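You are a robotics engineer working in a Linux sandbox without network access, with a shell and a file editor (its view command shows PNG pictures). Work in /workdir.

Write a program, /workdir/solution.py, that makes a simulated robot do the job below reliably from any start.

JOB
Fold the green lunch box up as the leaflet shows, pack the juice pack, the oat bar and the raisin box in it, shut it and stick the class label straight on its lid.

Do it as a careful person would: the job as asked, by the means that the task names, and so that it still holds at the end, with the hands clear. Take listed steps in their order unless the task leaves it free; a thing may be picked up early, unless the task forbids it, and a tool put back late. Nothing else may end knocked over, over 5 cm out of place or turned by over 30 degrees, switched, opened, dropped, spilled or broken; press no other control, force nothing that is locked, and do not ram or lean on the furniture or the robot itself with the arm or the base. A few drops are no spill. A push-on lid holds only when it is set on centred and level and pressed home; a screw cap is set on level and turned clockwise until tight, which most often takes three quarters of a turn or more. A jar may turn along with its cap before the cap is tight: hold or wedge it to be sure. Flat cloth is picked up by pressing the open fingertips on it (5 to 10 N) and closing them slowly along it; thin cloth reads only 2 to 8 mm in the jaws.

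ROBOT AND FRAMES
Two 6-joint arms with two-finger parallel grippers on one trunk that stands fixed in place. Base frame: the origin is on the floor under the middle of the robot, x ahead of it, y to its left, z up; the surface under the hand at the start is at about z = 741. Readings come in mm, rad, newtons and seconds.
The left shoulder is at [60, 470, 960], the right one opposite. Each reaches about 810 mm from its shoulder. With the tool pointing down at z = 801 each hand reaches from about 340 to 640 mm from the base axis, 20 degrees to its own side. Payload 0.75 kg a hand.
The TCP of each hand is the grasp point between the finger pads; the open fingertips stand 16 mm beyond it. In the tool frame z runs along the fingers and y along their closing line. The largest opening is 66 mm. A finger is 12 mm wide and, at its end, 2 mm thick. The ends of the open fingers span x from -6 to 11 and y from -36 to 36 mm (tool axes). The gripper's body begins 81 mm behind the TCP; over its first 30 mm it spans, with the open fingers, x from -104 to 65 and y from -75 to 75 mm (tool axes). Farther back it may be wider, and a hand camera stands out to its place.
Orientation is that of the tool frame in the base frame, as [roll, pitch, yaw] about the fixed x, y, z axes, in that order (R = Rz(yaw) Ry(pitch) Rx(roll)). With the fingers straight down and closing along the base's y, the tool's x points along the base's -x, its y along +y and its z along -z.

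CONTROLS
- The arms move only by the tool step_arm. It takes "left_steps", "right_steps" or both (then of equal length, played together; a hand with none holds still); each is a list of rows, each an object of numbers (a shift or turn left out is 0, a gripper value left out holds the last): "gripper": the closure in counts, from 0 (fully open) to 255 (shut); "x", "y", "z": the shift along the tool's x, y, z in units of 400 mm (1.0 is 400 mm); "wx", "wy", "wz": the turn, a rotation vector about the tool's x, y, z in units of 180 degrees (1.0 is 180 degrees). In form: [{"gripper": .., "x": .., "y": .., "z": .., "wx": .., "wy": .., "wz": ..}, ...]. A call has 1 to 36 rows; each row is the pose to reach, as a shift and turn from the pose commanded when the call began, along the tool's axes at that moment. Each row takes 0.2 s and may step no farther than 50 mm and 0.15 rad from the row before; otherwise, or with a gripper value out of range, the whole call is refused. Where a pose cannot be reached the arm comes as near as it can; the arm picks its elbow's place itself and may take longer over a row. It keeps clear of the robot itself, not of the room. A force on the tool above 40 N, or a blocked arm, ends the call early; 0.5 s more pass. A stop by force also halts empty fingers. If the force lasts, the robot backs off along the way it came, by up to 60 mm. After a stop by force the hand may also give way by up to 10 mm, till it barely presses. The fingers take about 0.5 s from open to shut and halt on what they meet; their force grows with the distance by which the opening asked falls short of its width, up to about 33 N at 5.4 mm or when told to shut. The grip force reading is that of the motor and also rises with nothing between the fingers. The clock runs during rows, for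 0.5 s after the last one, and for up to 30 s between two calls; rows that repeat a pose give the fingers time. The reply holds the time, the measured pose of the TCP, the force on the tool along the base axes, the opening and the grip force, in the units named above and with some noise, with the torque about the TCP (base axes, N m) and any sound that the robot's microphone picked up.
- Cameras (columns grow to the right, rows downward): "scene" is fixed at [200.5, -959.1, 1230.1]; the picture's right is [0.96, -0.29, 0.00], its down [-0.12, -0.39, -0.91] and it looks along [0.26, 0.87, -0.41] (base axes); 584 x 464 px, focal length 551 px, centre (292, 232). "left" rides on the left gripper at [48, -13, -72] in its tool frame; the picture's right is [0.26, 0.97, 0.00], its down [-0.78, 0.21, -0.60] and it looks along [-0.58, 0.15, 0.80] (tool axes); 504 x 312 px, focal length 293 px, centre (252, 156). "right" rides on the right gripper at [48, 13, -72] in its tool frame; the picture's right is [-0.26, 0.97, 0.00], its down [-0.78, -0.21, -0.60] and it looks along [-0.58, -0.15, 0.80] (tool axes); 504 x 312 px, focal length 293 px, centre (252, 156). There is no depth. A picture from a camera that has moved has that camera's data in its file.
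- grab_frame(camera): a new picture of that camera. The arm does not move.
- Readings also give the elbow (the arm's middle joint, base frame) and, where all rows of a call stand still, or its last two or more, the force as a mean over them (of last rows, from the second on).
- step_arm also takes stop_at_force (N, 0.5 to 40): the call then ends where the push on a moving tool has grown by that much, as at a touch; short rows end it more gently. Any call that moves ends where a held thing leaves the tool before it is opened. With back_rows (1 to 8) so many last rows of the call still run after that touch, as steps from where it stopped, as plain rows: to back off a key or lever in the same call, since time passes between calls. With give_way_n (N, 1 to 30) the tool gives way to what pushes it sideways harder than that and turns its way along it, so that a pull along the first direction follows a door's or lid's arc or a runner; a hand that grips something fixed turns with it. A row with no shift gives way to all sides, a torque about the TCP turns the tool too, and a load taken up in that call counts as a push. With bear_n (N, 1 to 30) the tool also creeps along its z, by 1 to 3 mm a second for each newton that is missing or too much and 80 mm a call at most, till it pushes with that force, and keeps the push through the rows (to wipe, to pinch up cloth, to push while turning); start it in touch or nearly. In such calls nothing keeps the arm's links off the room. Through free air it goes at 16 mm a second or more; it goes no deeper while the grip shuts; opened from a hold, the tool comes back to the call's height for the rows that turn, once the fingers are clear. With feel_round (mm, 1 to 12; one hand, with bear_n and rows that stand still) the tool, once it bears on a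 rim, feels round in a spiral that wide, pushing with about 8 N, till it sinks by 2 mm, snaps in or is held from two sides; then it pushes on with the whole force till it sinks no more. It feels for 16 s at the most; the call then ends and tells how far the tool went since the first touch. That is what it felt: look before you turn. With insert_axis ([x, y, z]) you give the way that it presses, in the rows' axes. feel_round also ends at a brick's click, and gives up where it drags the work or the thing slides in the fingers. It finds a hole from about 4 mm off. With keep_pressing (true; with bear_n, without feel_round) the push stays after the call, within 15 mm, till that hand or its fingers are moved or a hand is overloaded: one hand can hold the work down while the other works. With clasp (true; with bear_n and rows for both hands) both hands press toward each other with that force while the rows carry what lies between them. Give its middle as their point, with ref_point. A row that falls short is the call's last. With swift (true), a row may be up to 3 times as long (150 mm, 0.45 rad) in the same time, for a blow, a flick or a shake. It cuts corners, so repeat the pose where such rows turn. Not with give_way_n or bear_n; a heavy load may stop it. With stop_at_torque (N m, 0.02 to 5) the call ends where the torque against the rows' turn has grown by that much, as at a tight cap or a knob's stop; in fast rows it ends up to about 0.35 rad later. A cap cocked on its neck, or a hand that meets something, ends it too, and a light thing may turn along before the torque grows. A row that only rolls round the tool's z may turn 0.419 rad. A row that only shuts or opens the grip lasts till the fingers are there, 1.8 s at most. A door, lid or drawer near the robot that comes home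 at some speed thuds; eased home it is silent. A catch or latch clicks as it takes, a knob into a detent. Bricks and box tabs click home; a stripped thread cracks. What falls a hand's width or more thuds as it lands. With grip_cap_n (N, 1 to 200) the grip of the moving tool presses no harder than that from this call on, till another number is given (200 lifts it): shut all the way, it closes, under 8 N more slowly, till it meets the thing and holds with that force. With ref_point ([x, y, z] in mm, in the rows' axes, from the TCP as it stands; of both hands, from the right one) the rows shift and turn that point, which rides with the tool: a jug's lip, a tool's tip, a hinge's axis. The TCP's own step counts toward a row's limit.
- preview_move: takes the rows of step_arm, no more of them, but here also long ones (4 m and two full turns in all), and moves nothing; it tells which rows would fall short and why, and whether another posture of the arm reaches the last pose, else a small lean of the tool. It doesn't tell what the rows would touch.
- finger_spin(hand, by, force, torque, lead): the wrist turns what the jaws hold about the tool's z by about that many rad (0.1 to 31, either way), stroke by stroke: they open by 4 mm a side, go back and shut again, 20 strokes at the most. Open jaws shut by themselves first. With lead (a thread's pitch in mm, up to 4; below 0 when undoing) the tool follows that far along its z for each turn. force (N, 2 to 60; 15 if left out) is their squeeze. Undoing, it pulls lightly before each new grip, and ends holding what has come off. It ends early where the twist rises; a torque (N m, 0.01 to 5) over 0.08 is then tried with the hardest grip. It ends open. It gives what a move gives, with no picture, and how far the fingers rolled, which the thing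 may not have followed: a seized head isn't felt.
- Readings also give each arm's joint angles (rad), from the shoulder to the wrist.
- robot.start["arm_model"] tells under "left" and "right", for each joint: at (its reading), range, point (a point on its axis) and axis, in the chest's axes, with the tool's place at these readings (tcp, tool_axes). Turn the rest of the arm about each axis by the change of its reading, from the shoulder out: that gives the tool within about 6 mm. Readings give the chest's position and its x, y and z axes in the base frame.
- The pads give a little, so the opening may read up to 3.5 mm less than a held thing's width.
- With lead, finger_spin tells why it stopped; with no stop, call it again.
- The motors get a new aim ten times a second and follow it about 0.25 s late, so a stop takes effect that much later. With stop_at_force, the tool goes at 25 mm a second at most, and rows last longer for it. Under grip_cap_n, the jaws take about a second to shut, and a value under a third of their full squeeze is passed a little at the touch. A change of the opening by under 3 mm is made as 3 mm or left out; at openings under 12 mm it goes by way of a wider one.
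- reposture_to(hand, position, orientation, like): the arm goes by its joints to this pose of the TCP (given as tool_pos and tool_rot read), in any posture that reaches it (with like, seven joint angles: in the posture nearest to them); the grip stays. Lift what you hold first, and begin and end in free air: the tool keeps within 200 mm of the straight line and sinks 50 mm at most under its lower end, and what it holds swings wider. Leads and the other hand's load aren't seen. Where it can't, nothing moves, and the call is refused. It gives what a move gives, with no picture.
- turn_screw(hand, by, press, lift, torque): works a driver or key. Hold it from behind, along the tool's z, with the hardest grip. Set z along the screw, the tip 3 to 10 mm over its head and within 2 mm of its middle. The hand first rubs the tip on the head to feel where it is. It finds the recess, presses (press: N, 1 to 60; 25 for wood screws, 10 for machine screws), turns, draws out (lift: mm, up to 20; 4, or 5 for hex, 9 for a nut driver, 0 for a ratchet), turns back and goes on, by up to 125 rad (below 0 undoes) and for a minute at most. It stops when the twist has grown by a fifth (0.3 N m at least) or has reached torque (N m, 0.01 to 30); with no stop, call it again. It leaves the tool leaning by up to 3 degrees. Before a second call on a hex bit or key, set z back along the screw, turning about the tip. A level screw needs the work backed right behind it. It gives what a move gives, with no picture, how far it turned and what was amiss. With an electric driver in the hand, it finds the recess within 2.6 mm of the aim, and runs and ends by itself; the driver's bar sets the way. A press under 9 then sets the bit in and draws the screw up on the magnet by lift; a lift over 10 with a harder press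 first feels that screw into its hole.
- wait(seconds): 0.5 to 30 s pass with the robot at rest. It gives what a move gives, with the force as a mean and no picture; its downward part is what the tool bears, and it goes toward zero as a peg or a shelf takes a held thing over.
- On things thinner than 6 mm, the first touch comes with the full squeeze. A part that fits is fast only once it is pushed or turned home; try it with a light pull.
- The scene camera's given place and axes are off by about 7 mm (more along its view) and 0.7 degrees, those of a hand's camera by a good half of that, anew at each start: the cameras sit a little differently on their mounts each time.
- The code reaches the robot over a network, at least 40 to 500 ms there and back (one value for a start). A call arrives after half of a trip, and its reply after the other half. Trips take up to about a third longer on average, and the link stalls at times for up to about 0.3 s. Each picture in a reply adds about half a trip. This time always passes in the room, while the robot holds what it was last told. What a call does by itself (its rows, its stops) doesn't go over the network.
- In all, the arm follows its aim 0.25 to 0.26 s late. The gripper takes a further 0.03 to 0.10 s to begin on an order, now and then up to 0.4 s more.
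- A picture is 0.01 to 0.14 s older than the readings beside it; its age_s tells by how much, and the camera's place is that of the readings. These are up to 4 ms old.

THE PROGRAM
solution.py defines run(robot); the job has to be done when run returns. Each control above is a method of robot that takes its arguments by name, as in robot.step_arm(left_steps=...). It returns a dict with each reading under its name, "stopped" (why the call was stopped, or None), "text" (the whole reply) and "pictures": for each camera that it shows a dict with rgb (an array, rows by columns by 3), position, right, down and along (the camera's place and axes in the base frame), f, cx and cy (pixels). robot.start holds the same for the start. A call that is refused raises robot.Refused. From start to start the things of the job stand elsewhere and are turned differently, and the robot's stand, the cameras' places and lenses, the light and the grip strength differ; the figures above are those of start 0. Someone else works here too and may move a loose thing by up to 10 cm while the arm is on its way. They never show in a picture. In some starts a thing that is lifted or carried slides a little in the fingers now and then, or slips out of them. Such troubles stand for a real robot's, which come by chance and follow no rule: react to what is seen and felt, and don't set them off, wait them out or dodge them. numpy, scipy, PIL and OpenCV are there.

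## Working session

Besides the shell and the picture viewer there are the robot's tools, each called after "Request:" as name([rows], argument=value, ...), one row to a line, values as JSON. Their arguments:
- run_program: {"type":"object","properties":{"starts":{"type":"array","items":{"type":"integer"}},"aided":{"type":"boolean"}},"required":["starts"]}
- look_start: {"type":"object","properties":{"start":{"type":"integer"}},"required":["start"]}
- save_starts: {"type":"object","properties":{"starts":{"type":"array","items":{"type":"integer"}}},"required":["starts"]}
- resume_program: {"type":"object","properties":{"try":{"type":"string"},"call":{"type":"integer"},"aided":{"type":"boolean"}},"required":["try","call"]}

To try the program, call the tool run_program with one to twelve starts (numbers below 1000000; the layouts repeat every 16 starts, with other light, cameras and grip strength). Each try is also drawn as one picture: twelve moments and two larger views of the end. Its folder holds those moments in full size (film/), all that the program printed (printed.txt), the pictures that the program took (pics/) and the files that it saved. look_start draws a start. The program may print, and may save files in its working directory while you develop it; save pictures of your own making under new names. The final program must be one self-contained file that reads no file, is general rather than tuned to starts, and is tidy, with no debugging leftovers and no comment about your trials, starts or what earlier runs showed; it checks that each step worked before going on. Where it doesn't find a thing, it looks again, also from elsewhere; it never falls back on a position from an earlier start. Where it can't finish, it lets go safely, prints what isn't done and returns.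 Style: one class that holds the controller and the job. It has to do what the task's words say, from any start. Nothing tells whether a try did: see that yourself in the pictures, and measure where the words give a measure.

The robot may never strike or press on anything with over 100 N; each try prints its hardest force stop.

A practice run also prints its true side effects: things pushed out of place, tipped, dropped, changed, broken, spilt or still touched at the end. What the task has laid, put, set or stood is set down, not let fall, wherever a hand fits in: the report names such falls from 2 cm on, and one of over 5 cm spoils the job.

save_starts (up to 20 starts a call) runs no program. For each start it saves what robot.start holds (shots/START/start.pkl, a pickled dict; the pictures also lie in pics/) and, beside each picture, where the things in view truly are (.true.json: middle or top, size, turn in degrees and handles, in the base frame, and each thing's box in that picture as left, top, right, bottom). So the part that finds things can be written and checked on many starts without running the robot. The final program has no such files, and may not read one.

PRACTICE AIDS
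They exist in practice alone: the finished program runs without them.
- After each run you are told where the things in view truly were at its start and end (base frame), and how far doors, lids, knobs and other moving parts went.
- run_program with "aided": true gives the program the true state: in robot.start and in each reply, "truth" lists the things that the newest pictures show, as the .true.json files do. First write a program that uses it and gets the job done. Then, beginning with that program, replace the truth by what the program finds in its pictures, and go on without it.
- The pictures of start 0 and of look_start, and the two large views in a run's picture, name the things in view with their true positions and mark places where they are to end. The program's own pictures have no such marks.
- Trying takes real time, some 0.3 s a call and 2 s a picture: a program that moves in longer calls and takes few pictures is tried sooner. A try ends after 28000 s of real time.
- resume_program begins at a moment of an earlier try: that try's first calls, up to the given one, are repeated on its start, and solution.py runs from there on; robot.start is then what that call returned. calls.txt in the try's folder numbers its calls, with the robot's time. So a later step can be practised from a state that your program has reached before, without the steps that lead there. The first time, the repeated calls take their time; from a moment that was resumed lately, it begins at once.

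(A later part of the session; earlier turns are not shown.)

View /tmp/a.png

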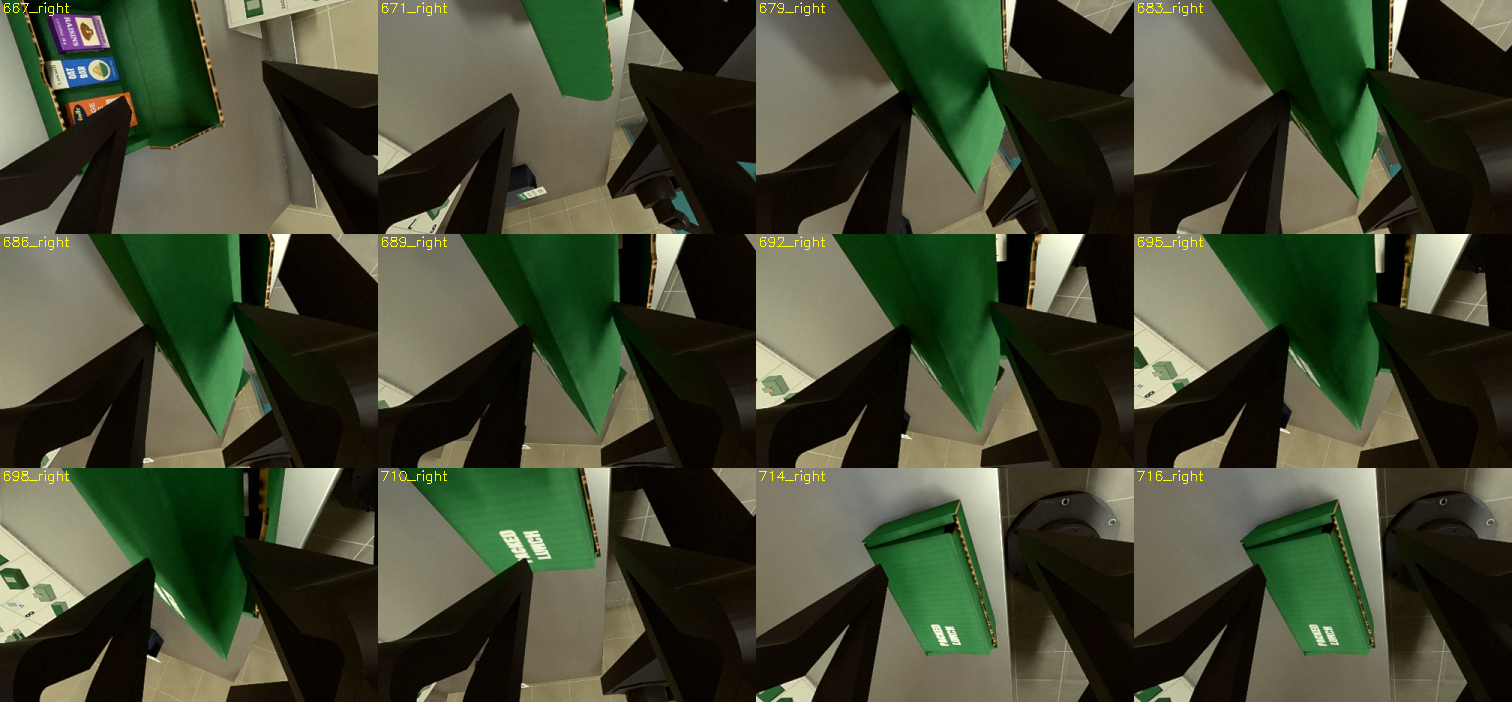

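```bash
cd /workdir; grep -n "    def " solution.py | sed -n 95,220p
```

```text
1104:    def match_print(self, view, name, top, reach, step):
1120:    def glimpse(self, view, name, near, reach):
1129:    def note(self, name, likeness, pose):
1140:    def find(self, view, name, near, reach):
1143:    def seek(self, name):
1167:    def sees(self, subject):
1174:    def look_again(self, subject):
1180:    def wake(self):
1185:    def parking_posture(self, view, hand):
1195:    def calibrate(self, hand):
1210:    def survey(self):
1238:    def obstacles(self, hand, without=(), parked=False):
1244:    def clearance(self, hand, q, opening, points):
1250:    def joint_rows(self, hand, start, goal):
1256:    def route(self, hand, goal, opening):
1273:    def travel(self, hand, goal, opening=OPEN):
1284:    def park(self, hand):
1289:    def venture(self, points):
1296:    def look(self, target, toward=Z, distance=210.0, insist=4.0, hand=None, roll=None):
1316:    def course(self, legs):
1321:    def ways_for(self, stroke):
1326:    def stroke_is_clear(self, hand, qs, openings, things, panels):
1332:    def is_permitted(self, hand, q, opening):
1337:    def arm_is_free(self, stroke, variant, hand, moves):
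1353:    def is_turned_for(stroke, footings):
1356:    def choose(self, stroke, margin=0.0):
1378:    def get_ready(self, strokes, may_shift=True):
1393:    def perform(self, *strokes, may_shift=True):
1414:    def paired(self, pairs):
1418:    def carry(self, pairs, may_shift=True):
1427:    def across(self, name, along=0.0, flip=1, pitch=0.0, base=None):
1437:        def waypoint(point, lean, opening, finger=0):
1445:    def spring_back(peak):
1450:    def there_and_back(pose, there, back):
1454:    def grip_legs(self, name, edge, heading, flip, poses, back=(), slacks=(), axis=None, depth=17.0, opening=30.0):
1478:    def ear_legs(self, ear, ways, lean, flip):
1484:    def holds_card(self, layers=1):
1487:    def lead(self, legs, push=0.0, early=False, dwell=SETTING_TIME, layers=1):
1505:    def bending(self, name, plan, variants, moving=None, push=0.0, early=False, **more):
1507:        def act(legs, peak, **_):
1518:    def room_map(self, cloud):
1522:        def cells(moves, points):
1530:    def scope(self, stroke, moves, distance, only=None):
1556:    def room_for(self, stroke, moves, distance):
1569:    def slide_graph(self, cells, moves, cramp, distance):
1576:        def links(starts, ends, efforts):
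1595:    def make_way(self, strokes, reach, margin):
1630:    def moving_along(self, stroke):
1637:    def sliding(self, places):
1641:        def plan(angles, x, lean, flip):
1646:        def act(legs, **_):
1656:    def towing(self, places):
1660:        def plan(**grip):
1665:        def act(legs, **_):
1673:    def hauling(self, places):
1675:        def plan(side, pitch, flip):
1676:            def at(footing, height, opening):
1685:        def act(legs, **_):
1694:    def dragging(self, places):
1700:        def plan(pitch, heading):
1707:        def act(legs, **_):
1719:    def feel_table(self, place):
1721:        def plan(pitch, heading):
1726:        def bears(waypoint, push):
1730:        def act(legs, **_):
1744:    def make_room(self):
1761:    def pinching(self, ear):
1767:        def plan(tilt, **place):
1777:        def act(legs, **_):
1793:    def over_the_ear(self, ear, start, peak):
1797:    def raising_by(self, ear, peaks):
1802:        def pose(start, angle, height):
1806:        def plan(peak, lean, flip):
1815:    def raising_front(self):
1816:        def plan(peak, start, x, lean, flip):
1826:    def righting(self):
1828:        def plan(side, lean, flip):
1834:        def act(legs, **_):
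1841:    def turning_ear(self, name):
1846:        def plan(peak, lean, flip):
1857:    def heeling(self, side):
1862:        def plan(peak, lean, flip):
1874:    def creasing(self, side):
1878:        def plan(peak, **place):
1882:            def under(depth, gap):
1885:            def holding(angle, opening=0, radius=45):
1897:    def rolling(self, side):
1908:        def plan(pitch, flip):
1915:            def pushing(slope, out):
1929:        def act(legs, **_):
1949:    def roll(self, legs, gripped):
1981:    def long_wall_strokes(self):
1993:    def tray_strokes(self):
2007:    def fold(self):
2015:    def hold_on(name, pitch):
2020:    def holds(self, name):
2023:    def taking(self, name, hand, pitch, skews=(0, 12, -12)):
2027:        def plan(skew, end):
2033:        def act(legs, **_):
2046:    def put_down(self, name, legs, pose):
2054:    def laying(self, name, hand, pitch):
2061:        def plan(x):
2065:            def at(way, opening):
2072:        def act(legs, x):
2083:    def count_in(self, name):
2091:    def setting_aside(self, name, hand, pitch, origin):
2103:        def plan(pose):
2108:        def act(legs, pose):
2114:    def pulling(self, name, hand):
2118:        def plan(depth, skew, pitch, end):
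2121:            def at(drawn, up, opening=OPEN):
2128:        def act(legs, **_):
2138:    def raking(self, name, hand):
2142:        def plan(off_centre, pitch, flip):
2150:            def at(drawn, height):
2157:        def act(legs, **_):
2165:    def set_aside(self, name, may_shift=True):
2174:    def pack(self, name):
2183:    def turning_wing(self, side, leans):
2187:        def plan(peak, lean, flip):
2199:    def curling_flap(self, angle):
2200:        def plan(peak, lean, flip):
2209:    def tucking(self):
2219:        def plan(narrow=37, **place):
2220:            def at(lid, *waypoint):
2223:            def pushing(lid, angle, lean, opening):
```

```bash
cd /workdir; sed -n 2010,2457p solution.py
```

```text
        self.perform(*self.tray_strokes())

    # ---- Packing ----

    @staticmethod
    def hold_on(name, pitch):
        """Where the fingertips hold a piece of food, in its own frame: across it, with the hand leaning toward its -y end."""
        top = FOOD[name][2] / 2
        return frame(vec(0, 6 * sin(pitch), max(top - 17, 5.5 - top)), vec(0, sin(pitch), -cos(pitch)), X)

    def holds(self, name):
        return np.abs(self.width() - FOOD[name][::2]).min() < 6

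    def taking(self, name, hand, pitch, skews=(0, 12, -12)):
        """A piece of food that is taken askew lines up with the jaws."""
        width, hold, taken_from = FOOD[name][0], self.hold_on(name, pitch), self.things[name].pose[:3, 3]

        def plan(skew, end):
            held = self.things[name].pose @ turn(Z, end + skew) @ hold
            return dict(enter=[self.at_tip(held @ shift(way), min(width + 26 + abs(skew), OPEN))
                               for way in ((25, 0, -90), -35 * Z, ORIGIN)],
                        grip=[self.at_tip(held, 0)], leave=[self.at_tip(shift(45 * Z) @ held, 0)])

        def act(legs, **_):
            self.move(legs['enter'], stride=15)
            self.move(legs['grip'], stride=OPEN, dwell=12, grip_cap_n=JUICE_GRIP if name == 'juice pack' else GENTLE_GRIP)
            if not self.holds(name):
                raise Setback(f'the fingers missed the {name}')
            self.load = Load(name, self.things.pop(name).body, shift(TIP) @ inv(hold),
                             lambda: self.setting_aside(name, hand, pitch, taken_from))
            self.move(legs['leave'], stride=10)

        skews = [skew for skew in skews if width + 12 * abs(sin(skew)) < 60 * cos(skew)]
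        return Stroke(f'take the {name}', plan, act, choices(skew=skews, end=(0, 180)), touching=[name],
                      hands=[hand], subject=name)

    def put_down(self, name, legs, pose):
        if not self.holds(name):
            raise Slipped(f'the {name} has left the fingers')
        self.move(legs['enter'], stride=12, dwell=1)
        self.load, self.things[name] = None, SimpleNamespace(body=block(FOOD[name]), pose=pose)
        self.move(legs['leave'][:1], stride=OPEN, dwell=8)
        self.move(legs['leave'], stride=15, grip_cap_n=FULL_GRIP)

    def laying(self, name, hand, pitch):
        """The juice and the raisins go to the ends, with the hand tilted away from the wall, and the bar between them.

        Each is led up to the back wall, so that the flap finds room in front of it.
        """
        size = FOOD[name]

        def plan(x):
            tilt = 11 * np.sign(x) * (abs(x) > 30)
            place = vec(x, 48 - size[1] / 2, CARD + (size[2] + size[0] * abs(sin(tilt))) / 2)

            def at(way, opening):
                return self.at_tip(self.footing() @ shift(place + way) @ turn(-Y, tilt) @ self.hold_on(name, pitch), opening)

            down = [(-x / 4, -16, 85), (-x / 8, 2, 64), (-x / 10, 2, 45)]
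            return dict(enter=[at(way, 0) for way in down + [(0, 9, 6), ORIGIN]],
                        leave=[at(way, size[0] + 8) for way in [ORIGIN] + down[::-1]])

        def act(legs, x):
            self.put_down(name, legs, self.footing() @ shift(vec(x, 46 - size[1] / 2, size[2] / 2)))
            if not self.sees(name):
                self.seek(name)
            self.review()
            self.count_in(name)

        places = [x for x in (51, -51) if all(x * other < 0 for other in self.packed.values())]
        return Stroke(f'pack the {name}', plan, act, choices(x=places or [-self.packed['juice pack'] / 20]),
                      touching=[name], hands=[hand])

    def count_in(self, name):
        """Counts a piece of food as packed if it was last seen inside the box."""
        x, y, _ = apply(inv(self.footing()), self.things[name].pose[:3, 3])
        if abs(x) < 85 and abs(y) < 45:
            self.packed[name] = x
            del self.things[name]
        return name in self.packed

    def setting_aside(self, name, hand, pitch, origin):
        """Sets a piece of food down within easy reach, as far from the middle of the work as the table allows."""
        size = FOOD[name]
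        body = block(size)
        places = np.array([(*(SHOULDER[hand][:2] + polar(r, a)), a + (-45 if pitch > 0 else 135))
                           for r in range(260, 590, 20) for a in range(-90, 91, 3)])
        merit = norm(places[:, :2] - self.middle[:2], axis=1)
        merit -= 0.5 * norm(places[:, :2] - SHOULDER[self.nearest_hand(origin)][:2], axis=1)
        poses = standing(places[np.argsort(-merit)], self.state[TABLE] + size[2] / 2)
        others = self.cloud(self.room_bodies([name]) + self.box_bodies())
        free = (pose for pose in poses[self.overlap(poses, body.corners / 2) > 0] if self.gap([(body, pose)], others, 40) > 36)

        def plan(pose):
            held = pose @ self.hold_on(name, pitch)
            return dict(enter=[self.at_tip(shift(height * Z) @ held, 0) for height in (45, 0)],
                        leave=[self.at_tip(shift(height * Z) @ held, size[0] + 20) for height in (0, 80)])

        def act(legs, pose):
            self.put_down(name, legs, pose)

        return Stroke(f'set the {name} aside', plan, act, choices(pose=list(itertools.islice(free, 60))),
                      touching=[name], hands=[hand], subject=None)

    def pulling(self, name, hand):
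        """Pulls a piece of food nearer by its near end, if the fingers reach no more of it."""
        _, length, height = FOOD[name]

        def plan(depth, skew, pitch, end):
            near_end = self.things[name].pose @ turn(Z, end) @ shift(vec(0, depth - length / 2, 11 - height / 2)) @ turn(Z, skew)

            def at(drawn, up, opening=OPEN):
                lean = pitch - (up + drawn) / 6
                return self.at_tip(near_end @ frame(vec(0, -drawn, up), vec(0, sin(lean), -cos(lean)), -X), opening)

            return dict(enter=[at(20, 50), at(0, 12), at(0, 0)], grip=[at(0, 0, 0)], lead=[at(70, 0, 0)],
                        leave=[at(70, 0), at(70, 50)])

        def act(legs, **_):
            self.move(legs['enter'], stride=12)
            self.move(legs['grip'], stride=OPEN, dwell=12, grip_cap_n=GENTLE_GRIP)
            self.insist(legs['lead'], stride=8)
            self.insist(legs['leave'][:1], dwell=4)
            self.move(legs['leave'], grip_cap_n=FULL_GRIP)

        variants = choices(depth=(22, 15, 10), skew=(0, 15, -15, 30, -30), pitch=(45, 53), end=(0, 180))
        return Stroke(f'pull the {name} into reach', plan, act, variants, touching=[name], hands=[hand], subject=name)

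    def raking(self, name, hand):
        """Draws a piece of food along under the fingertips, if it lies too far off or too near the stand to be gripped."""
        half = vec(*FOOD[name]) / 2

        def plan(off_centre, pitch, flip):
            pose = self.things[name].pose
            centre = pose[:3, 3]
            to_stand = np.clip(centre, self.plate.corners.min(0) + 30, self.plate.corners.max(0) - 30) - centre
            goal, facing = (self.middle, to_stand) if norm(to_stand) < 150 else (SHOULDER[hand], centre - SHOULDER[hand])
            way = vec(*polar(1, bearing(goal - centre)), 0)
            spot = apply(pose, off_centre * half * (way @ pose[:3, :3]) + half * Z)

            def at(drawn, height):
                lean = pitch - (height + drawn) / 6
                tip = turn(Z, bearing(facing)) @ frame(height * Z, vec(sin(lean), 0, -cos(lean)), flip * Y)
                return self.at_tip(shift(spot + drawn * way) @ tip, 14)

            return dict(enter=[at(20, 50), at(0, 8), at(0, 0)], lead=[at(0, 0), at(80, 0)], leave=[at(80, 50)])

        def act(legs, **_):
            self.move(legs['enter'], stride=12)
            self.insist(legs['lead'], stride=8, push=5)
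            self.move(legs['leave'])

        variants = choices(pitch=(35, 42, 48), off_centre=(0, 0.4), flip=(1, -1))
        return Stroke(f'draw the {name} into reach', plan, act, variants, touching=[name], hands=[hand], subject=name)

    def set_aside(self, name, may_shift=True):
        self.seek(name)
        origin = self.things[name].pose[:3, 3]
        ways = itertools.product(((0, 12, -12), (24, -24, 34, -34, 44, -44)), HANDS, (-19, -5, 19, -32, -45))
        if not self.carry([(self.taking(name, *way, skews), partial(self.setting_aside, name, *way, origin))
                           for skews, *way in ways], may_shift):
            self.perform(*(way(name, hand) for way in (self.pulling, self.raking) for hand in HANDS), may_shift=False)
            raise Setback(f'the {name} lay out of reach')

    def pack(self, name):
        self.seek(name)
        ways = itertools.product(HANDS, (19, 15, 24))
        if not self.count_in(name) and not self.carry([(self.taking(name, *way), partial(self.laying, name, *way))
                                                       for way in ways]):
            self.set_aside(name)

    # ---- Shutting ----

    def turning_wing(self, side, leans):
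        """A wing is turned with the box pressed on the table. The more the hand leans, the later it meets the flap."""
        x, name = SIDES[side], f'{side} wing'

        def plan(peak, lean, flip):
            ways = self.there_and_back(
                lambda angle, lid, heel: self.pose_of(name, {name: angle, 'lid': lid}, turn(-x * Y, heel, vec(100 * x, 0, 130))),
                [(self.angle(name), self.angle('lid'), 0), (self.angle(name) + 15, 0, 3), (peak, 0, 4)],
                [(self.spring_back(peak), 0, 0)])
            return self.grip_legs(name, (np.interp(lean, (0, 35), (130, 137)) * x, np.interp(lean, (30, 90), (196, 182))),
                                  90 - x * lean, flip, *ways, depth=20)

        variants = [dict(peak=np.interp(variant['lean'], (0, 30, 45, 60, 90), (105, 132, 141, 146, 150)), **variant)
                    for variant in choices(lean=leans, flip=(1, -1))]
        return self.bending(name, plan, variants, [name, 'flap', 'lid'], push=12, early=True)

    def curling_flap(self, angle):
        def plan(peak, lean, flip):
            ways = self.there_and_back(lambda lid, flap: self.pose_of('flap', {'lid': lid, 'flap': flap}),
                                       [(self.angle('lid'), self.angle('flap')), (-peak / 10, peak)],
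                                       [(0, max(self.spring_back(peak), 0))])
            edge = (0.7 * lean, 271.3) if abs(lean) < 45 else (77 * np.sign(lean), 265)
            return self.grip_legs('flap', edge, 90 - lean, flip, *ways, depth=24)

        return self.bending('flap', plan, choices(peak=[angle], lean=(0, 30, -30, 60, -60), flip=(1, -1)), push=6, early=True)

    def tucking(self):
        """One fingertip pushes the flap down; then the jaws straddle its crease and lead the lid down till the flap is inside.

        The flap is bent no more than it must be, as only its spring against the front wall keeps the lid shut.
        The box slides while the wings wedge in, so the hand follows it by sight, and the jaws narrow by what the flap lacks.
        """
        start = max(self.angle('lid') + 6, 10)
        keys = [(lid, -36) for lid in (start + 8, 26, 34, 44, 53, 59, 65, 68)
                if lid >= start + 8] + [(73, -55), (77, -85), (83, -95), (90, -102)]

        def plan(narrow=37, **place):
            def at(lid, *waypoint):
                return self.across('flap', base=self.pose_of('lid', {'lid': lid}), **place)(*waypoint)

            def pushing(lid, angle, lean, opening):
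                return at(start + lid, polar(34, angle) + polar(CARD / 2, angle - 90), lean, opening, INNER)

            return dict(enter=[at(start, vec(height, 10), -20, 56, INNER) for height in (80, 35)],
                        push=[pushing(*key) for key in ((0, max(self.angle('flap'), 60), -20, 56),
                                                        (2, 88, -25, 56), (5, 108, -34, 50))],
                        lead=[at(lid, vec(-32, -CARD / 2), lean, narrow if 50 < lid < 70 else 41, OUTER) for lid, lean in keys],
                        leave=[at(90, vec(-32, -70), -90, 41, OUTER)])

        def act(legs, **place):
            self.move(legs['enter'], stride=15)
            self.insist(legs['push'], stride=5, dwell=1)
            for i, (lid, _) in enumerate(keys):
                self.bear_down(legs['lead'][i:i + 1], 10, stride=5, dwell=1)
                if lid < 68:
                    self.track({'lid': lid - 5, 'flap': 115}, 6)
                    if lid < 50 and self.angle('lid') < lid - 12:
                        self.free_lid()
                        raise Setback('a wing keeps the lid from going down')
                    lack = (121 if lid < 50 else 117) - self.angle('flap')
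                    legs = plan(np.clip(self.opening[self.hand] - lack / 1.7, 27, 41), **place)
            self.insist(legs['lead'][-1:], push=14)
            self.wait(SETTING_TIME)
            self.insist(legs['leave'], stride=10)
            self.expect(SHUT, 2)

        return Stroke('shut the lid', plan, act, choices(along=(0,), pitch=(0, 20, -20), flip=(1, -1)), self.carried_by('lid'),
                      yaws=self.lid_yaws)

    def free_lid(self):
        """Lets the lid spring back, so that its wings can be creased anew."""
        self.let_go()
        self.peaks.clear()
        self.expect({name: self.spring_back(self.angle(name)) for name in ('lid', 'flap')})

    def lid_strokes(self):
        """The strokes that can come next in shutting the box. The wings can be creased only while the flap is straight."""
        def is_creased(wing):
            return min(self.angle(wing) + self.tries[f'fold the {wing}'], self.spring_back(self.peaks[wing])) > 81

        sides = [side for side in SIDES if not is_creased(f'{side} wing')]
        if not sides:
            return [self.curling_flap(100) if self.angle('flap') < 38 else self.tucking()]
        if self.angle('flap') > 30:
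            return [self.curling_flap(0)]
        return ([self.turning_wing(side, (60, 48)) for side in sides] +
                [self.turning_wing(side, (15, 30, 0)) for side in sides if self.angle(f'{side} wing') < 40])

    def check_lid(self):
        """A flap that is tucked in is hidden, so it counts as such unless it clearly shows elsewhere or the lid springs up."""
        self.state = self.bent(SHUT)
        self.expect({'lid': SHUT['lid']}, 2, slide=6)
        if min(map(self.angle, SHUT)) < 70:
            raise Setback('the lid hangs low, but the flap is not tucked in')
        self.state = self.bent(SHUT)
        self.done.add('lid')

    def shut(self):
        """The shut box cannot be turned, so the lid goes down at a yaw that suits the label, if there is room for that."""
        if self.angle('lid') > 40:
            self.check_lid()
            return
        self.lid_yaws = self.lid_yaws or self.yaws_for_label() or ANY_YAW
        try:
            self.perform(*self.lid_strokes())
        except NoRoom:
            self.lid_yaws = ANY_YAW
            raise

    # ---- Labelling ----

    @staticmethod
    def hold_on_label(skew, flip, bend=0.0):
        """Where the fingertips hold the label, in its own frame: by the end that overhangs the feeder, which they bend up."""
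        return shift(vec(-15 * sin(skew), -28, 0)) @ turn(-X, bend) @ frame(ORIGIN, vec(sin(skew), cos(skew), 0), flip * Z)

    def label_place(self, end):
        """Where the label goes, clear of the print on the lid."""
        x, yaw = (23, 90) if self.label_across else (13, 0)
        return self.footing() @ shift(vec(x, 0, LID_TOP)) @ turn(Z, yaw + end)

    def peeling(self, hand, skew, flip):
        def plan(bend):
            def at(back, up, opening):
                way = vec(-back * sin(skew), -back * cos(skew), up)
                return self.at_tip(self.things['feeder'].pose @ shift(way) @ self.hold_on_label(skew, flip, bend), opening, -flip)

            under = 9 + 10 * sin(bend)
            wide = (under + 13) / cos(bend)
            above = self.things['feeder'].pose @ frame(ORIGIN, vec(sin(skew), cos(skew), -1.5),
                                                       flip * Z) @ shift(vec(30, 0, -100))
            return dict(enter=[(above, OPEN), at(30, 15, wide), at(26, -under, wide)],
                        under=[at(0, -under, wide)], grip=[at(0, 0, 0)],
                        leave=[at(0, 8, 0), at(4, 30, 0), at(4, 30 + 70 * sin(bend), 0)])

        def act(legs, **_):
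            self.move(legs['enter'], stride=12)
            self.settle(legs['enter'][-1], 2)
            self.move(legs['under'] + legs['grip'], stride=6, dwell=3)
            self.load = Load('label', block(vec(60, 80, 8)), shift(TIP) @ inv(self.hold_on_label(skew, flip)),
                             lambda: self.sticking(hand, skew, flip))
            self.insist(legs['leave'], stride=6)

        return Stroke('take the label', plan, act, choices(bend=(18, 28, 38, 50)), touching=['feeder'],
                      hands=[hand], subject='feeder')

    def sticking(self, hand, skew, flip):
        """The label's free end meets the lid first. Then the upper finger pins it while the lower one leaves its glue."""
        def plan(end, bend):
            def at(back, up, opening, bend):
                pose, _ = self.at_tip(shift(vec(0, -back, up)) @ self.hold_on_label(skew, flip, bend), opening, -flip)
                lowest = self.cloud(self.finger_bodies(pose, opening))[:, 2].min()
                return self.label_place(end) @ shift(-min(lowest, 0) * Z) @ pose, opening

            drop = 68 * sin(bend)
            return dict(enter=[at(-10, drop + height, 0, bend) for height in (50, 15)],
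                        lay=[at(-10, drop, 0, bend), at(-7, 16, 0, 42), at(-6, 9, 0, 60), at(-7, 9, 0, 75)],
                        rise=[at(-7, 8, 12, 82), at(-5, 2, 24, 90)],
                        peel=[at(back, 0, 27 + back, 92) for back in (-3, 18)],
                        leave=[at(18, height, 45, 92) for height in (15, 70)])

        def act(legs, **_):
            self.move(legs['enter'], stride=12)
            self.insist(legs['lay'] + legs['rise'], stride=5, dwell=1)
            self.load = None
            self.insist(legs['peel'], stride=4, dwell=2, push=8)
            self.insist(legs['leave'], stride=10)
            self.check_label()

        return Stroke('stick the label on', plan, act, choices(bend=(28, 38), end=(0, 180)), hands=[hand])

    def check_label(self):
        """Looks whether the label is on the lid, and how straight."""
        likeness, pose = self.glimpse(self.look(apply(self.footing(), LID_TOP * Z), Z, 240), 'label', self.state[:3], 70)
        if likeness > 0.55:
            self.done.add('label')
            print(f'The label lies on the lid, {abs(wrap(bearing(pose[:, 0]) - self.state[YAW], 90)):.0f} degrees from straight.')
        return 'label' in self.done

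    def smoothing(self):
        """Dabs the label down all over with both fingertips."""
        def plan(end, pitch):
            def at(y, height, opening):
                return self.at_tip(self.label_place(end) @ frame(vec(0, y, height), vec(0, sin(pitch), -cos(pitch)), X), opening)

            spots = (0, 20), (28, 40), (0, 40), (-28, 40)
            return dict(enter=[at(0, 70, 20)],
                        dab=[at(y, height, opening) for y, opening in spots for height in (20, 0, 20)],
                        leave=[at(0, 70, 40)])

        def act(legs, **_):
            self.move(legs['enter'])
            for above, on in zip(legs['dab'][::3], legs['dab'][1::3]):
                self.move([above, on], stride=12)
                self.move([on], push=10, dwell=4)
                self.move([above], stride=12)
            self.move(legs['leave'])
            self.done.add('pressing')

        return Stroke('press the label down', plan, act, choices(pitch=(0, 25, 45), end=(0, 180)))

    def label_pairs(self):
        ways = itertools.product(HANDS, (0, 25, -25, 45, -45, 60, -60, 66, -66, 72, -72), (1, -1))
        return [(self.peeling(*way), partial(self.sticking, *way)) for way in ways]

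    def yaws_for_label(self):
        """The yaws at which the box has a few places on the table where the label can be stuck on it."""
        distance = self.room_map(self.cloud(self.room_bodies() + list(self.pedestals.values())))
        places = corners(range(240, 800, 40), range(-840, 841, 40), ANY_YAW)
        footings = standing(places, self.state[TABLE])
        floor = self.panels['floor'].body
        free = (self.overlap(footings, floor.corners) > -15) & (distance(footings, thinned(floor.cloud, 18) + 40 * Z) > 25)
        moves, state = footings[free] @ inv(self.footing()), self.state
        self.state = self.bent(SHUT)
        rooms = [self.room_for(stroke, moves, distance) for stroke in self.paired(self.label_pairs())]
        self.state = state
        yaws = [yaw for yaw, *room in zip(places[free, 2], *rooms) if max(room, default=0) > 0.06]
        return [yaw for yaw, count in Counter(yaws).items() if count > 1]

    def label(self):
        """If the label cannot be laid along one edge of the lid, it goes along the other."""
        if self.tries['stick the label on'] and self.check_label():
            return
        self.seek('feeder')
        try:
            if not self.carry(self.label_pairs()):
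                raise Setback('the label is out of reach')
        except NoRoom:
            self.label_across = not self.label_across
            raise

    # ---- The job ----

    def steps(self):
        """The parts of the job: what each is, a test whether it is done, and what takes it further."""
        yield 'finding the things', lambda: self.table is not None, self.survey
        yield 'folding the box', lambda: self.done >= set(SIDES), self.fold
        for name in FOOD:
            yield f'packing the {name}', partial(self.packed.__contains__, name), partial(self.pack, name)
        yield 'shutting the lid', lambda: 'lid' in self.done, self.shut
        yield 'sticking the label on', lambda: 'label' in self.done, self.label
        yield 'pressing the label down', lambda: 'pressing' in self.done, lambda: self.perform(self.smoothing())

    def open_steps(self):
        return [(what, advance) for what, is_done, advance in self.steps() if not is_done()]

    def is_stuck(self):
        return self.setbacks > 15 or any(count > 8 for name, count in self.tries.items() if not name.endswith(('box', 'table')))

    def recover(self, setback):
        """Sets down what the hand still holds, frees the fingers, and looks at the box anew."""
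        if self.load and not isinstance(setback, Slipped):
            with contextlib.suppress(Setback):
                self.perform(self.load.put_back(), may_shift=False)
        self.let_go()
        self.review(slide=20)

    def run(self):
        while self.open_steps() and not self.is_stuck():
            what, advance = self.open_steps()[0]
            try:
                advance()
            except Setback as setback:
                print(f'Setback in {what}: {setback}')
                self.setbacks += 1
                with contextlib.suppress(Setback):
                    self.recover(setback)
        with contextlib.suppress(Setback):
            self.park(self.hand)
        for what, _ in self.open_steps():
            print('Not done:', what)


def run(robot):
    LunchBoxJob(robot).run()
```

```bash
cd /workdir; sed -n 1,140p solution.py | cut -c1-160
```

```text
"""Folds the lunch box, packs it, shuts it and labels it.

Lengths are in mm, joint angles in rad, all other angles in degrees; poses are 4x4 matrices.
The box frame lies under the middle of the floor: x along the long side, y toward the lid, z up.
"""
import contextlib
import itertools
import re
from collections import Counter, namedtuple
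from functools import partial
from types import SimpleNamespace

import cv2
import numpy as np
from numpy.linalg import inv, norm
from scipy import sparse
from scipy.ndimage import distance_transform_edt
from scipy.sparse.csgraph import dijkstra
from scipy.spatial import ConvexHull, cKDTree
from scipy.spatial.transform import Rotation

X, Y, Z = np.eye(3)
ORIGIN = np.zeros(3)
STILL = np.eye(4)


def vec(*values):
    return np.array(values, float)


def unit(v):
    return v / np.maximum(norm(v, axis=-1, keepdims=True), 1e-12)


def sin(degrees):
    return np.sin(np.radians(degrees))


def cos(degrees):
    return np.cos(np.radians(degrees))


def polar(radius, degrees):
    return radius * vec(cos(degrees), sin(degrees))


def wrap(angle, period=360):
    return (angle + period / 2) % period - period / 2


def bearing(v):
    return np.degrees(np.arctan2(v[1], v[0]))


def shift(v):
    pose = np.eye(4)
    pose[:3, 3] = v
    return pose


def turn(axis, degrees=1.0, about=ORIGIN):
    pose = np.eye(4)
    pose[:3, :3] = cv2.Rodrigues(np.radians(degrees) * axis)[0]
    pose[:3, 3] = about - pose[:3, :3] @ about
    return pose


def frame(origin, z, y):
    """The pose with this origin and z axis whose y axis is as near to y as can be."""
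    z = unit(z)
    y = unit(y - z * (y @ z))
    pose = shift(origin)
    pose[:3, :3] = np.c_[np.cross(y, z), y, z]
    return pose


def apply(pose, points):
    return points @ pose[:3, :3].T + pose[:3, 3]


def standing(places, height):
    """The level poses at places (x, y, yaw)."""
    poses = np.tile(np.eye(4), (len(places), 1, 1))
    poses[:, :2, 0], poses[:, :2, 1] = polar(1, places[:, 2]).T, polar(1, places[:, 2] + 90).T
    poses[:, :2, 3], poses[:, 2, 3] = places[:, :2], height
    return poses


def turn_between(a, b):
    """Rotation vector (degrees, in the axes of a) that takes pose a to pose b."""
    return np.degrees(cv2.Rodrigues(a[:3, :3].T @ b[:3, :3])[0].ravel())


def blend(a, b, share):
    pose = a @ turn(turn_between(a, b), share)
    pose[:3, 3] += share * (b[:3, 3] - a[:3, 3])
    return pose


def corners(xs, ys, zs):
    return np.array(list(itertools.product(xs, ys, zs)), float)


def spread(low, high, spacing):
    return np.linspace(low, high, int(np.ceil(abs(high - low) / spacing)) + 1)


def through(*keys, spacing=6.0):
    """Rows of numbers that run through the key rows in even steps."""
    keys = np.array(keys, float)
    return np.vstack([keys[:1]] + [np.linspace(a, b, int(np.abs(b - a).max() / spacing) + 2)[1:] for a, b in zip(keys, keys[1:])])


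def in_batches(function, items, size=400):
    return np.concatenate([function(items[i:i + size]) for i in range(0, max(len(items), 1), size)])


def thinned(points, spacing):
    return points[np.unique(np.round(points / spacing) @ (1e8, 1e4, 1), return_index=True)[1]]


def solid(points, spacing=12.0):
    """A convex body: its corners, its bounding planes and a cloud of points on its surface."""
    hull = ConvexHull(points)
    cloud = []
    for a, b, c in points[hull.simplices]:
        n = int(np.ceil(max(norm(b - a), norm(c - a), norm(c - b)) / spacing))
        i, j = np.triu_indices(n + 1)
        cloud.append(a + np.outer(i, b - a) / n + np.outer(n - j, c - a) / n)
    return SimpleNamespace(corners=points, planes=np.unique(hull.equations.round(3), axis=0),
                           cloud=thinned(np.vstack([points] + cloud), 0.7 * spacing))


def block(size):
    return solid(corners(*np.outer(size, (-0.5, 0.5))))


def choices(**options):
    """All combinations of the options, those of the earliest values first."""
    picks = sorted(itertools.product(*(range(len(v)) for v in options.values())), key=sum)
```

```bash
cd /workdir; ls runs/159_start102/pics | grep png | sed -n '/^5[3-9]/p' | tr '\n' ' '; python3 /tmp/sh.py 159_start102 3 1.0 607_right 614_right 617_right 622_left 629_left 634_right 641_right 644_right 649_right 656_right 660_right 667_right; grep -n "^FOOD\|^SHUT\|^LID_TOP\|^CARD\|^SETTING" -A1 solution.py | cut -c1-200
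```

```text
536_left.png 537_scene.png 539_left.png 540_scene.png 544_right.png 550_scene.png 551_right.png 555_right.png 556_right.png 557_scene.png 559_right.png 560_scene.png 561_scene.png 563_right.png 566_right.png 572_scene.png 573_right.png 577_right.png 578_right.png 579_scene.png 581_right.png 582_scene.png 583_scene.png 585_right.png 588_right.png 594_scene.png 595_right.png 599_right.png 160:CARD = 3.0
161:LID_TOP = 60.0
162:SETTING_TIME = 8
163-MIDDLE_PANELS = {
--
181:SHUT = {'lid': 90, 'flap': 90}
182-INNER, OUTER = 1, -1
--
185:FOOD = {'juice pack': vec(45, 78, 30), 'raisin box': vec(42, 60, 18), 'oat bar': vec(32, 84, 17)}
186-
```

View /tmp/a.png

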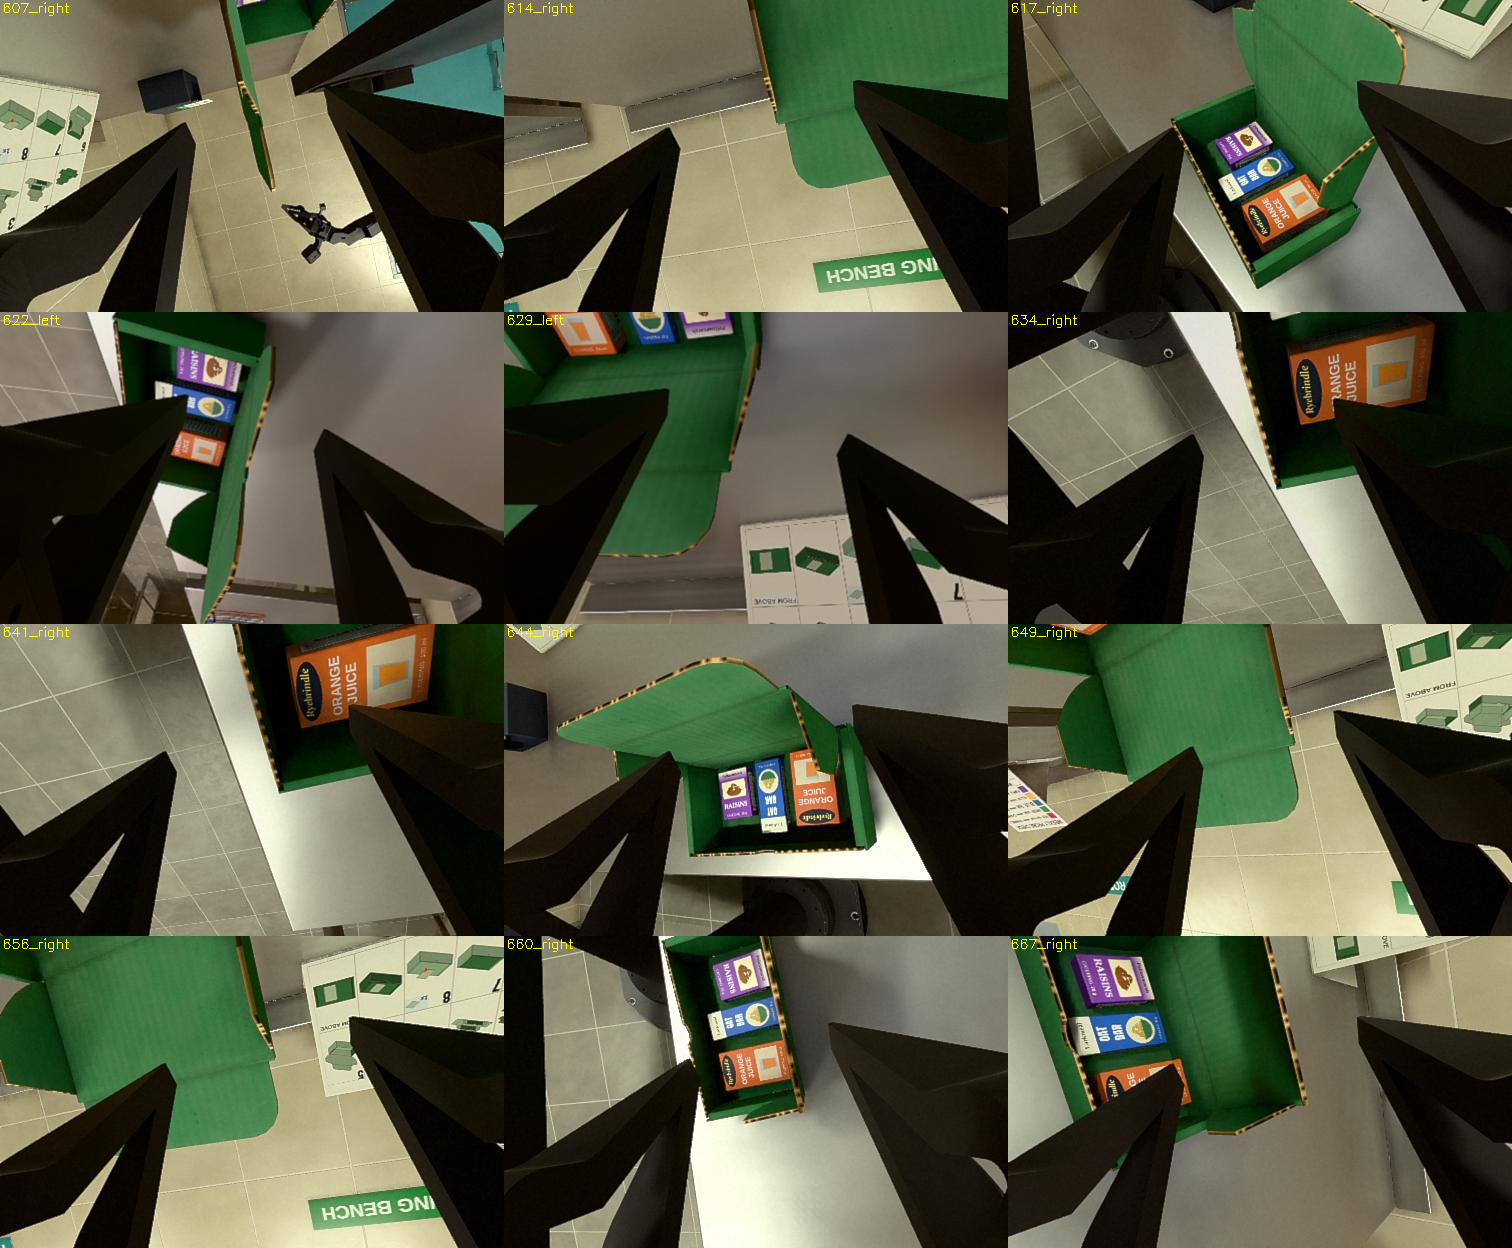

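```bash
cd /workdir; cat > /tmp/c.py <<'E'
import cv2,numpy as np,glob
d='runs/159_start102/'
L=[('pics/%s_scene.png'%n,(330,190)) for n in (688,691,694,697,711,715,724)]+[('film/08_1582s.png',None),('film/09_1614s.png',None)]+[('pics/%s_scene.png'%n,(325,275)) for n in (747,750,778,781)]+[('film/10_1717s.png',0),('film/11_1748s.png',0)]
T=[]
for f,c in L:
    im=cv2.imread(d+f)
    im=cv2.resize(im,(584,464))
    c=(370,205) if c is None or c==(330,190) else (325,275)
    t=im[c[1]-65:c[1]+65,c[0]-65:c[0]+65]
    t=cv2.resize(t,(300,300),interpolation=cv2.INTER_CUBIC)
    t=np.clip(255*(t/255.)**0.6,0,255).astype(np.uint8)
    cv2.putText(t,f[5:-4],(2,14),0,0.5,(0,255,255),1);T.append(t)
cv2.imwrite('/tmp/a.png',np.vstack([np.hstack(T[i:i+5]) for i in range(0,15,5)]))
E
python3 /tmp/c.py; ls dev; sed -n 1,80p dev/build.py
```

```text
_e.py
_t.py
_tt.py
build.py
core.py
dbg.py
det.py
ed.py
ends.py
evobs.py
final.py
finds.py
fit0.py
fit1.py
fit2.py
fr.py
fr2.py
fr3.py
fr4.py
fr5.py
harness.py
hull.py
last_test.py
lay.py
leaf.py
leaf2.py
leaf3.py
lib0.py
lib1.py
lib2.py
mall.sh
mock.py
mont.py
o.sh
off.py
order.py
ov.py
pin.py
probe_an.py
probe_an2.py
probe_an3.py
probe_an4.py
pv.py
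reobs.py
show.sh
so.py
src
src_v1
src_v10
src_v11
src_v12
src_v13
src_v2
src_v3
src_v4
src_v5
src_v6
src_v7
src_v8
src_v9
std.py
sum.sh
t_probe.py
t_rake.py
top.py
wrapl.py
# usage: build.py [try mark] < test.py
import sys,glob,pickle,base64,zlib
src=''.join(open(f).read() for f in sorted(glob.glob('/workdir/dev/src/*.py')))
ck=''
if len(sys.argv)>2:
    d=min(glob.glob(f'/workdir/runs/{sys.argv[1]}*'),key=len); b=pickle.load(open(d+'/log.pkl','rb'))['ck'][sys.argv[2]]
    ck=base64.b85encode(zlib.compress(b)).decode(); print('resume',d.split('/')[-1],pickle.loads(b)['n'])
t=sys.stdin.read(); open('/workdir/dev/last_test.py','w').write(t)
s=src+'\nCKPT=%r\n'%ck+open('/workdir/dev/harness.py').read()+t
compile(s,'s','exec'); open('/workdir/solution.py','w').write(s)
```

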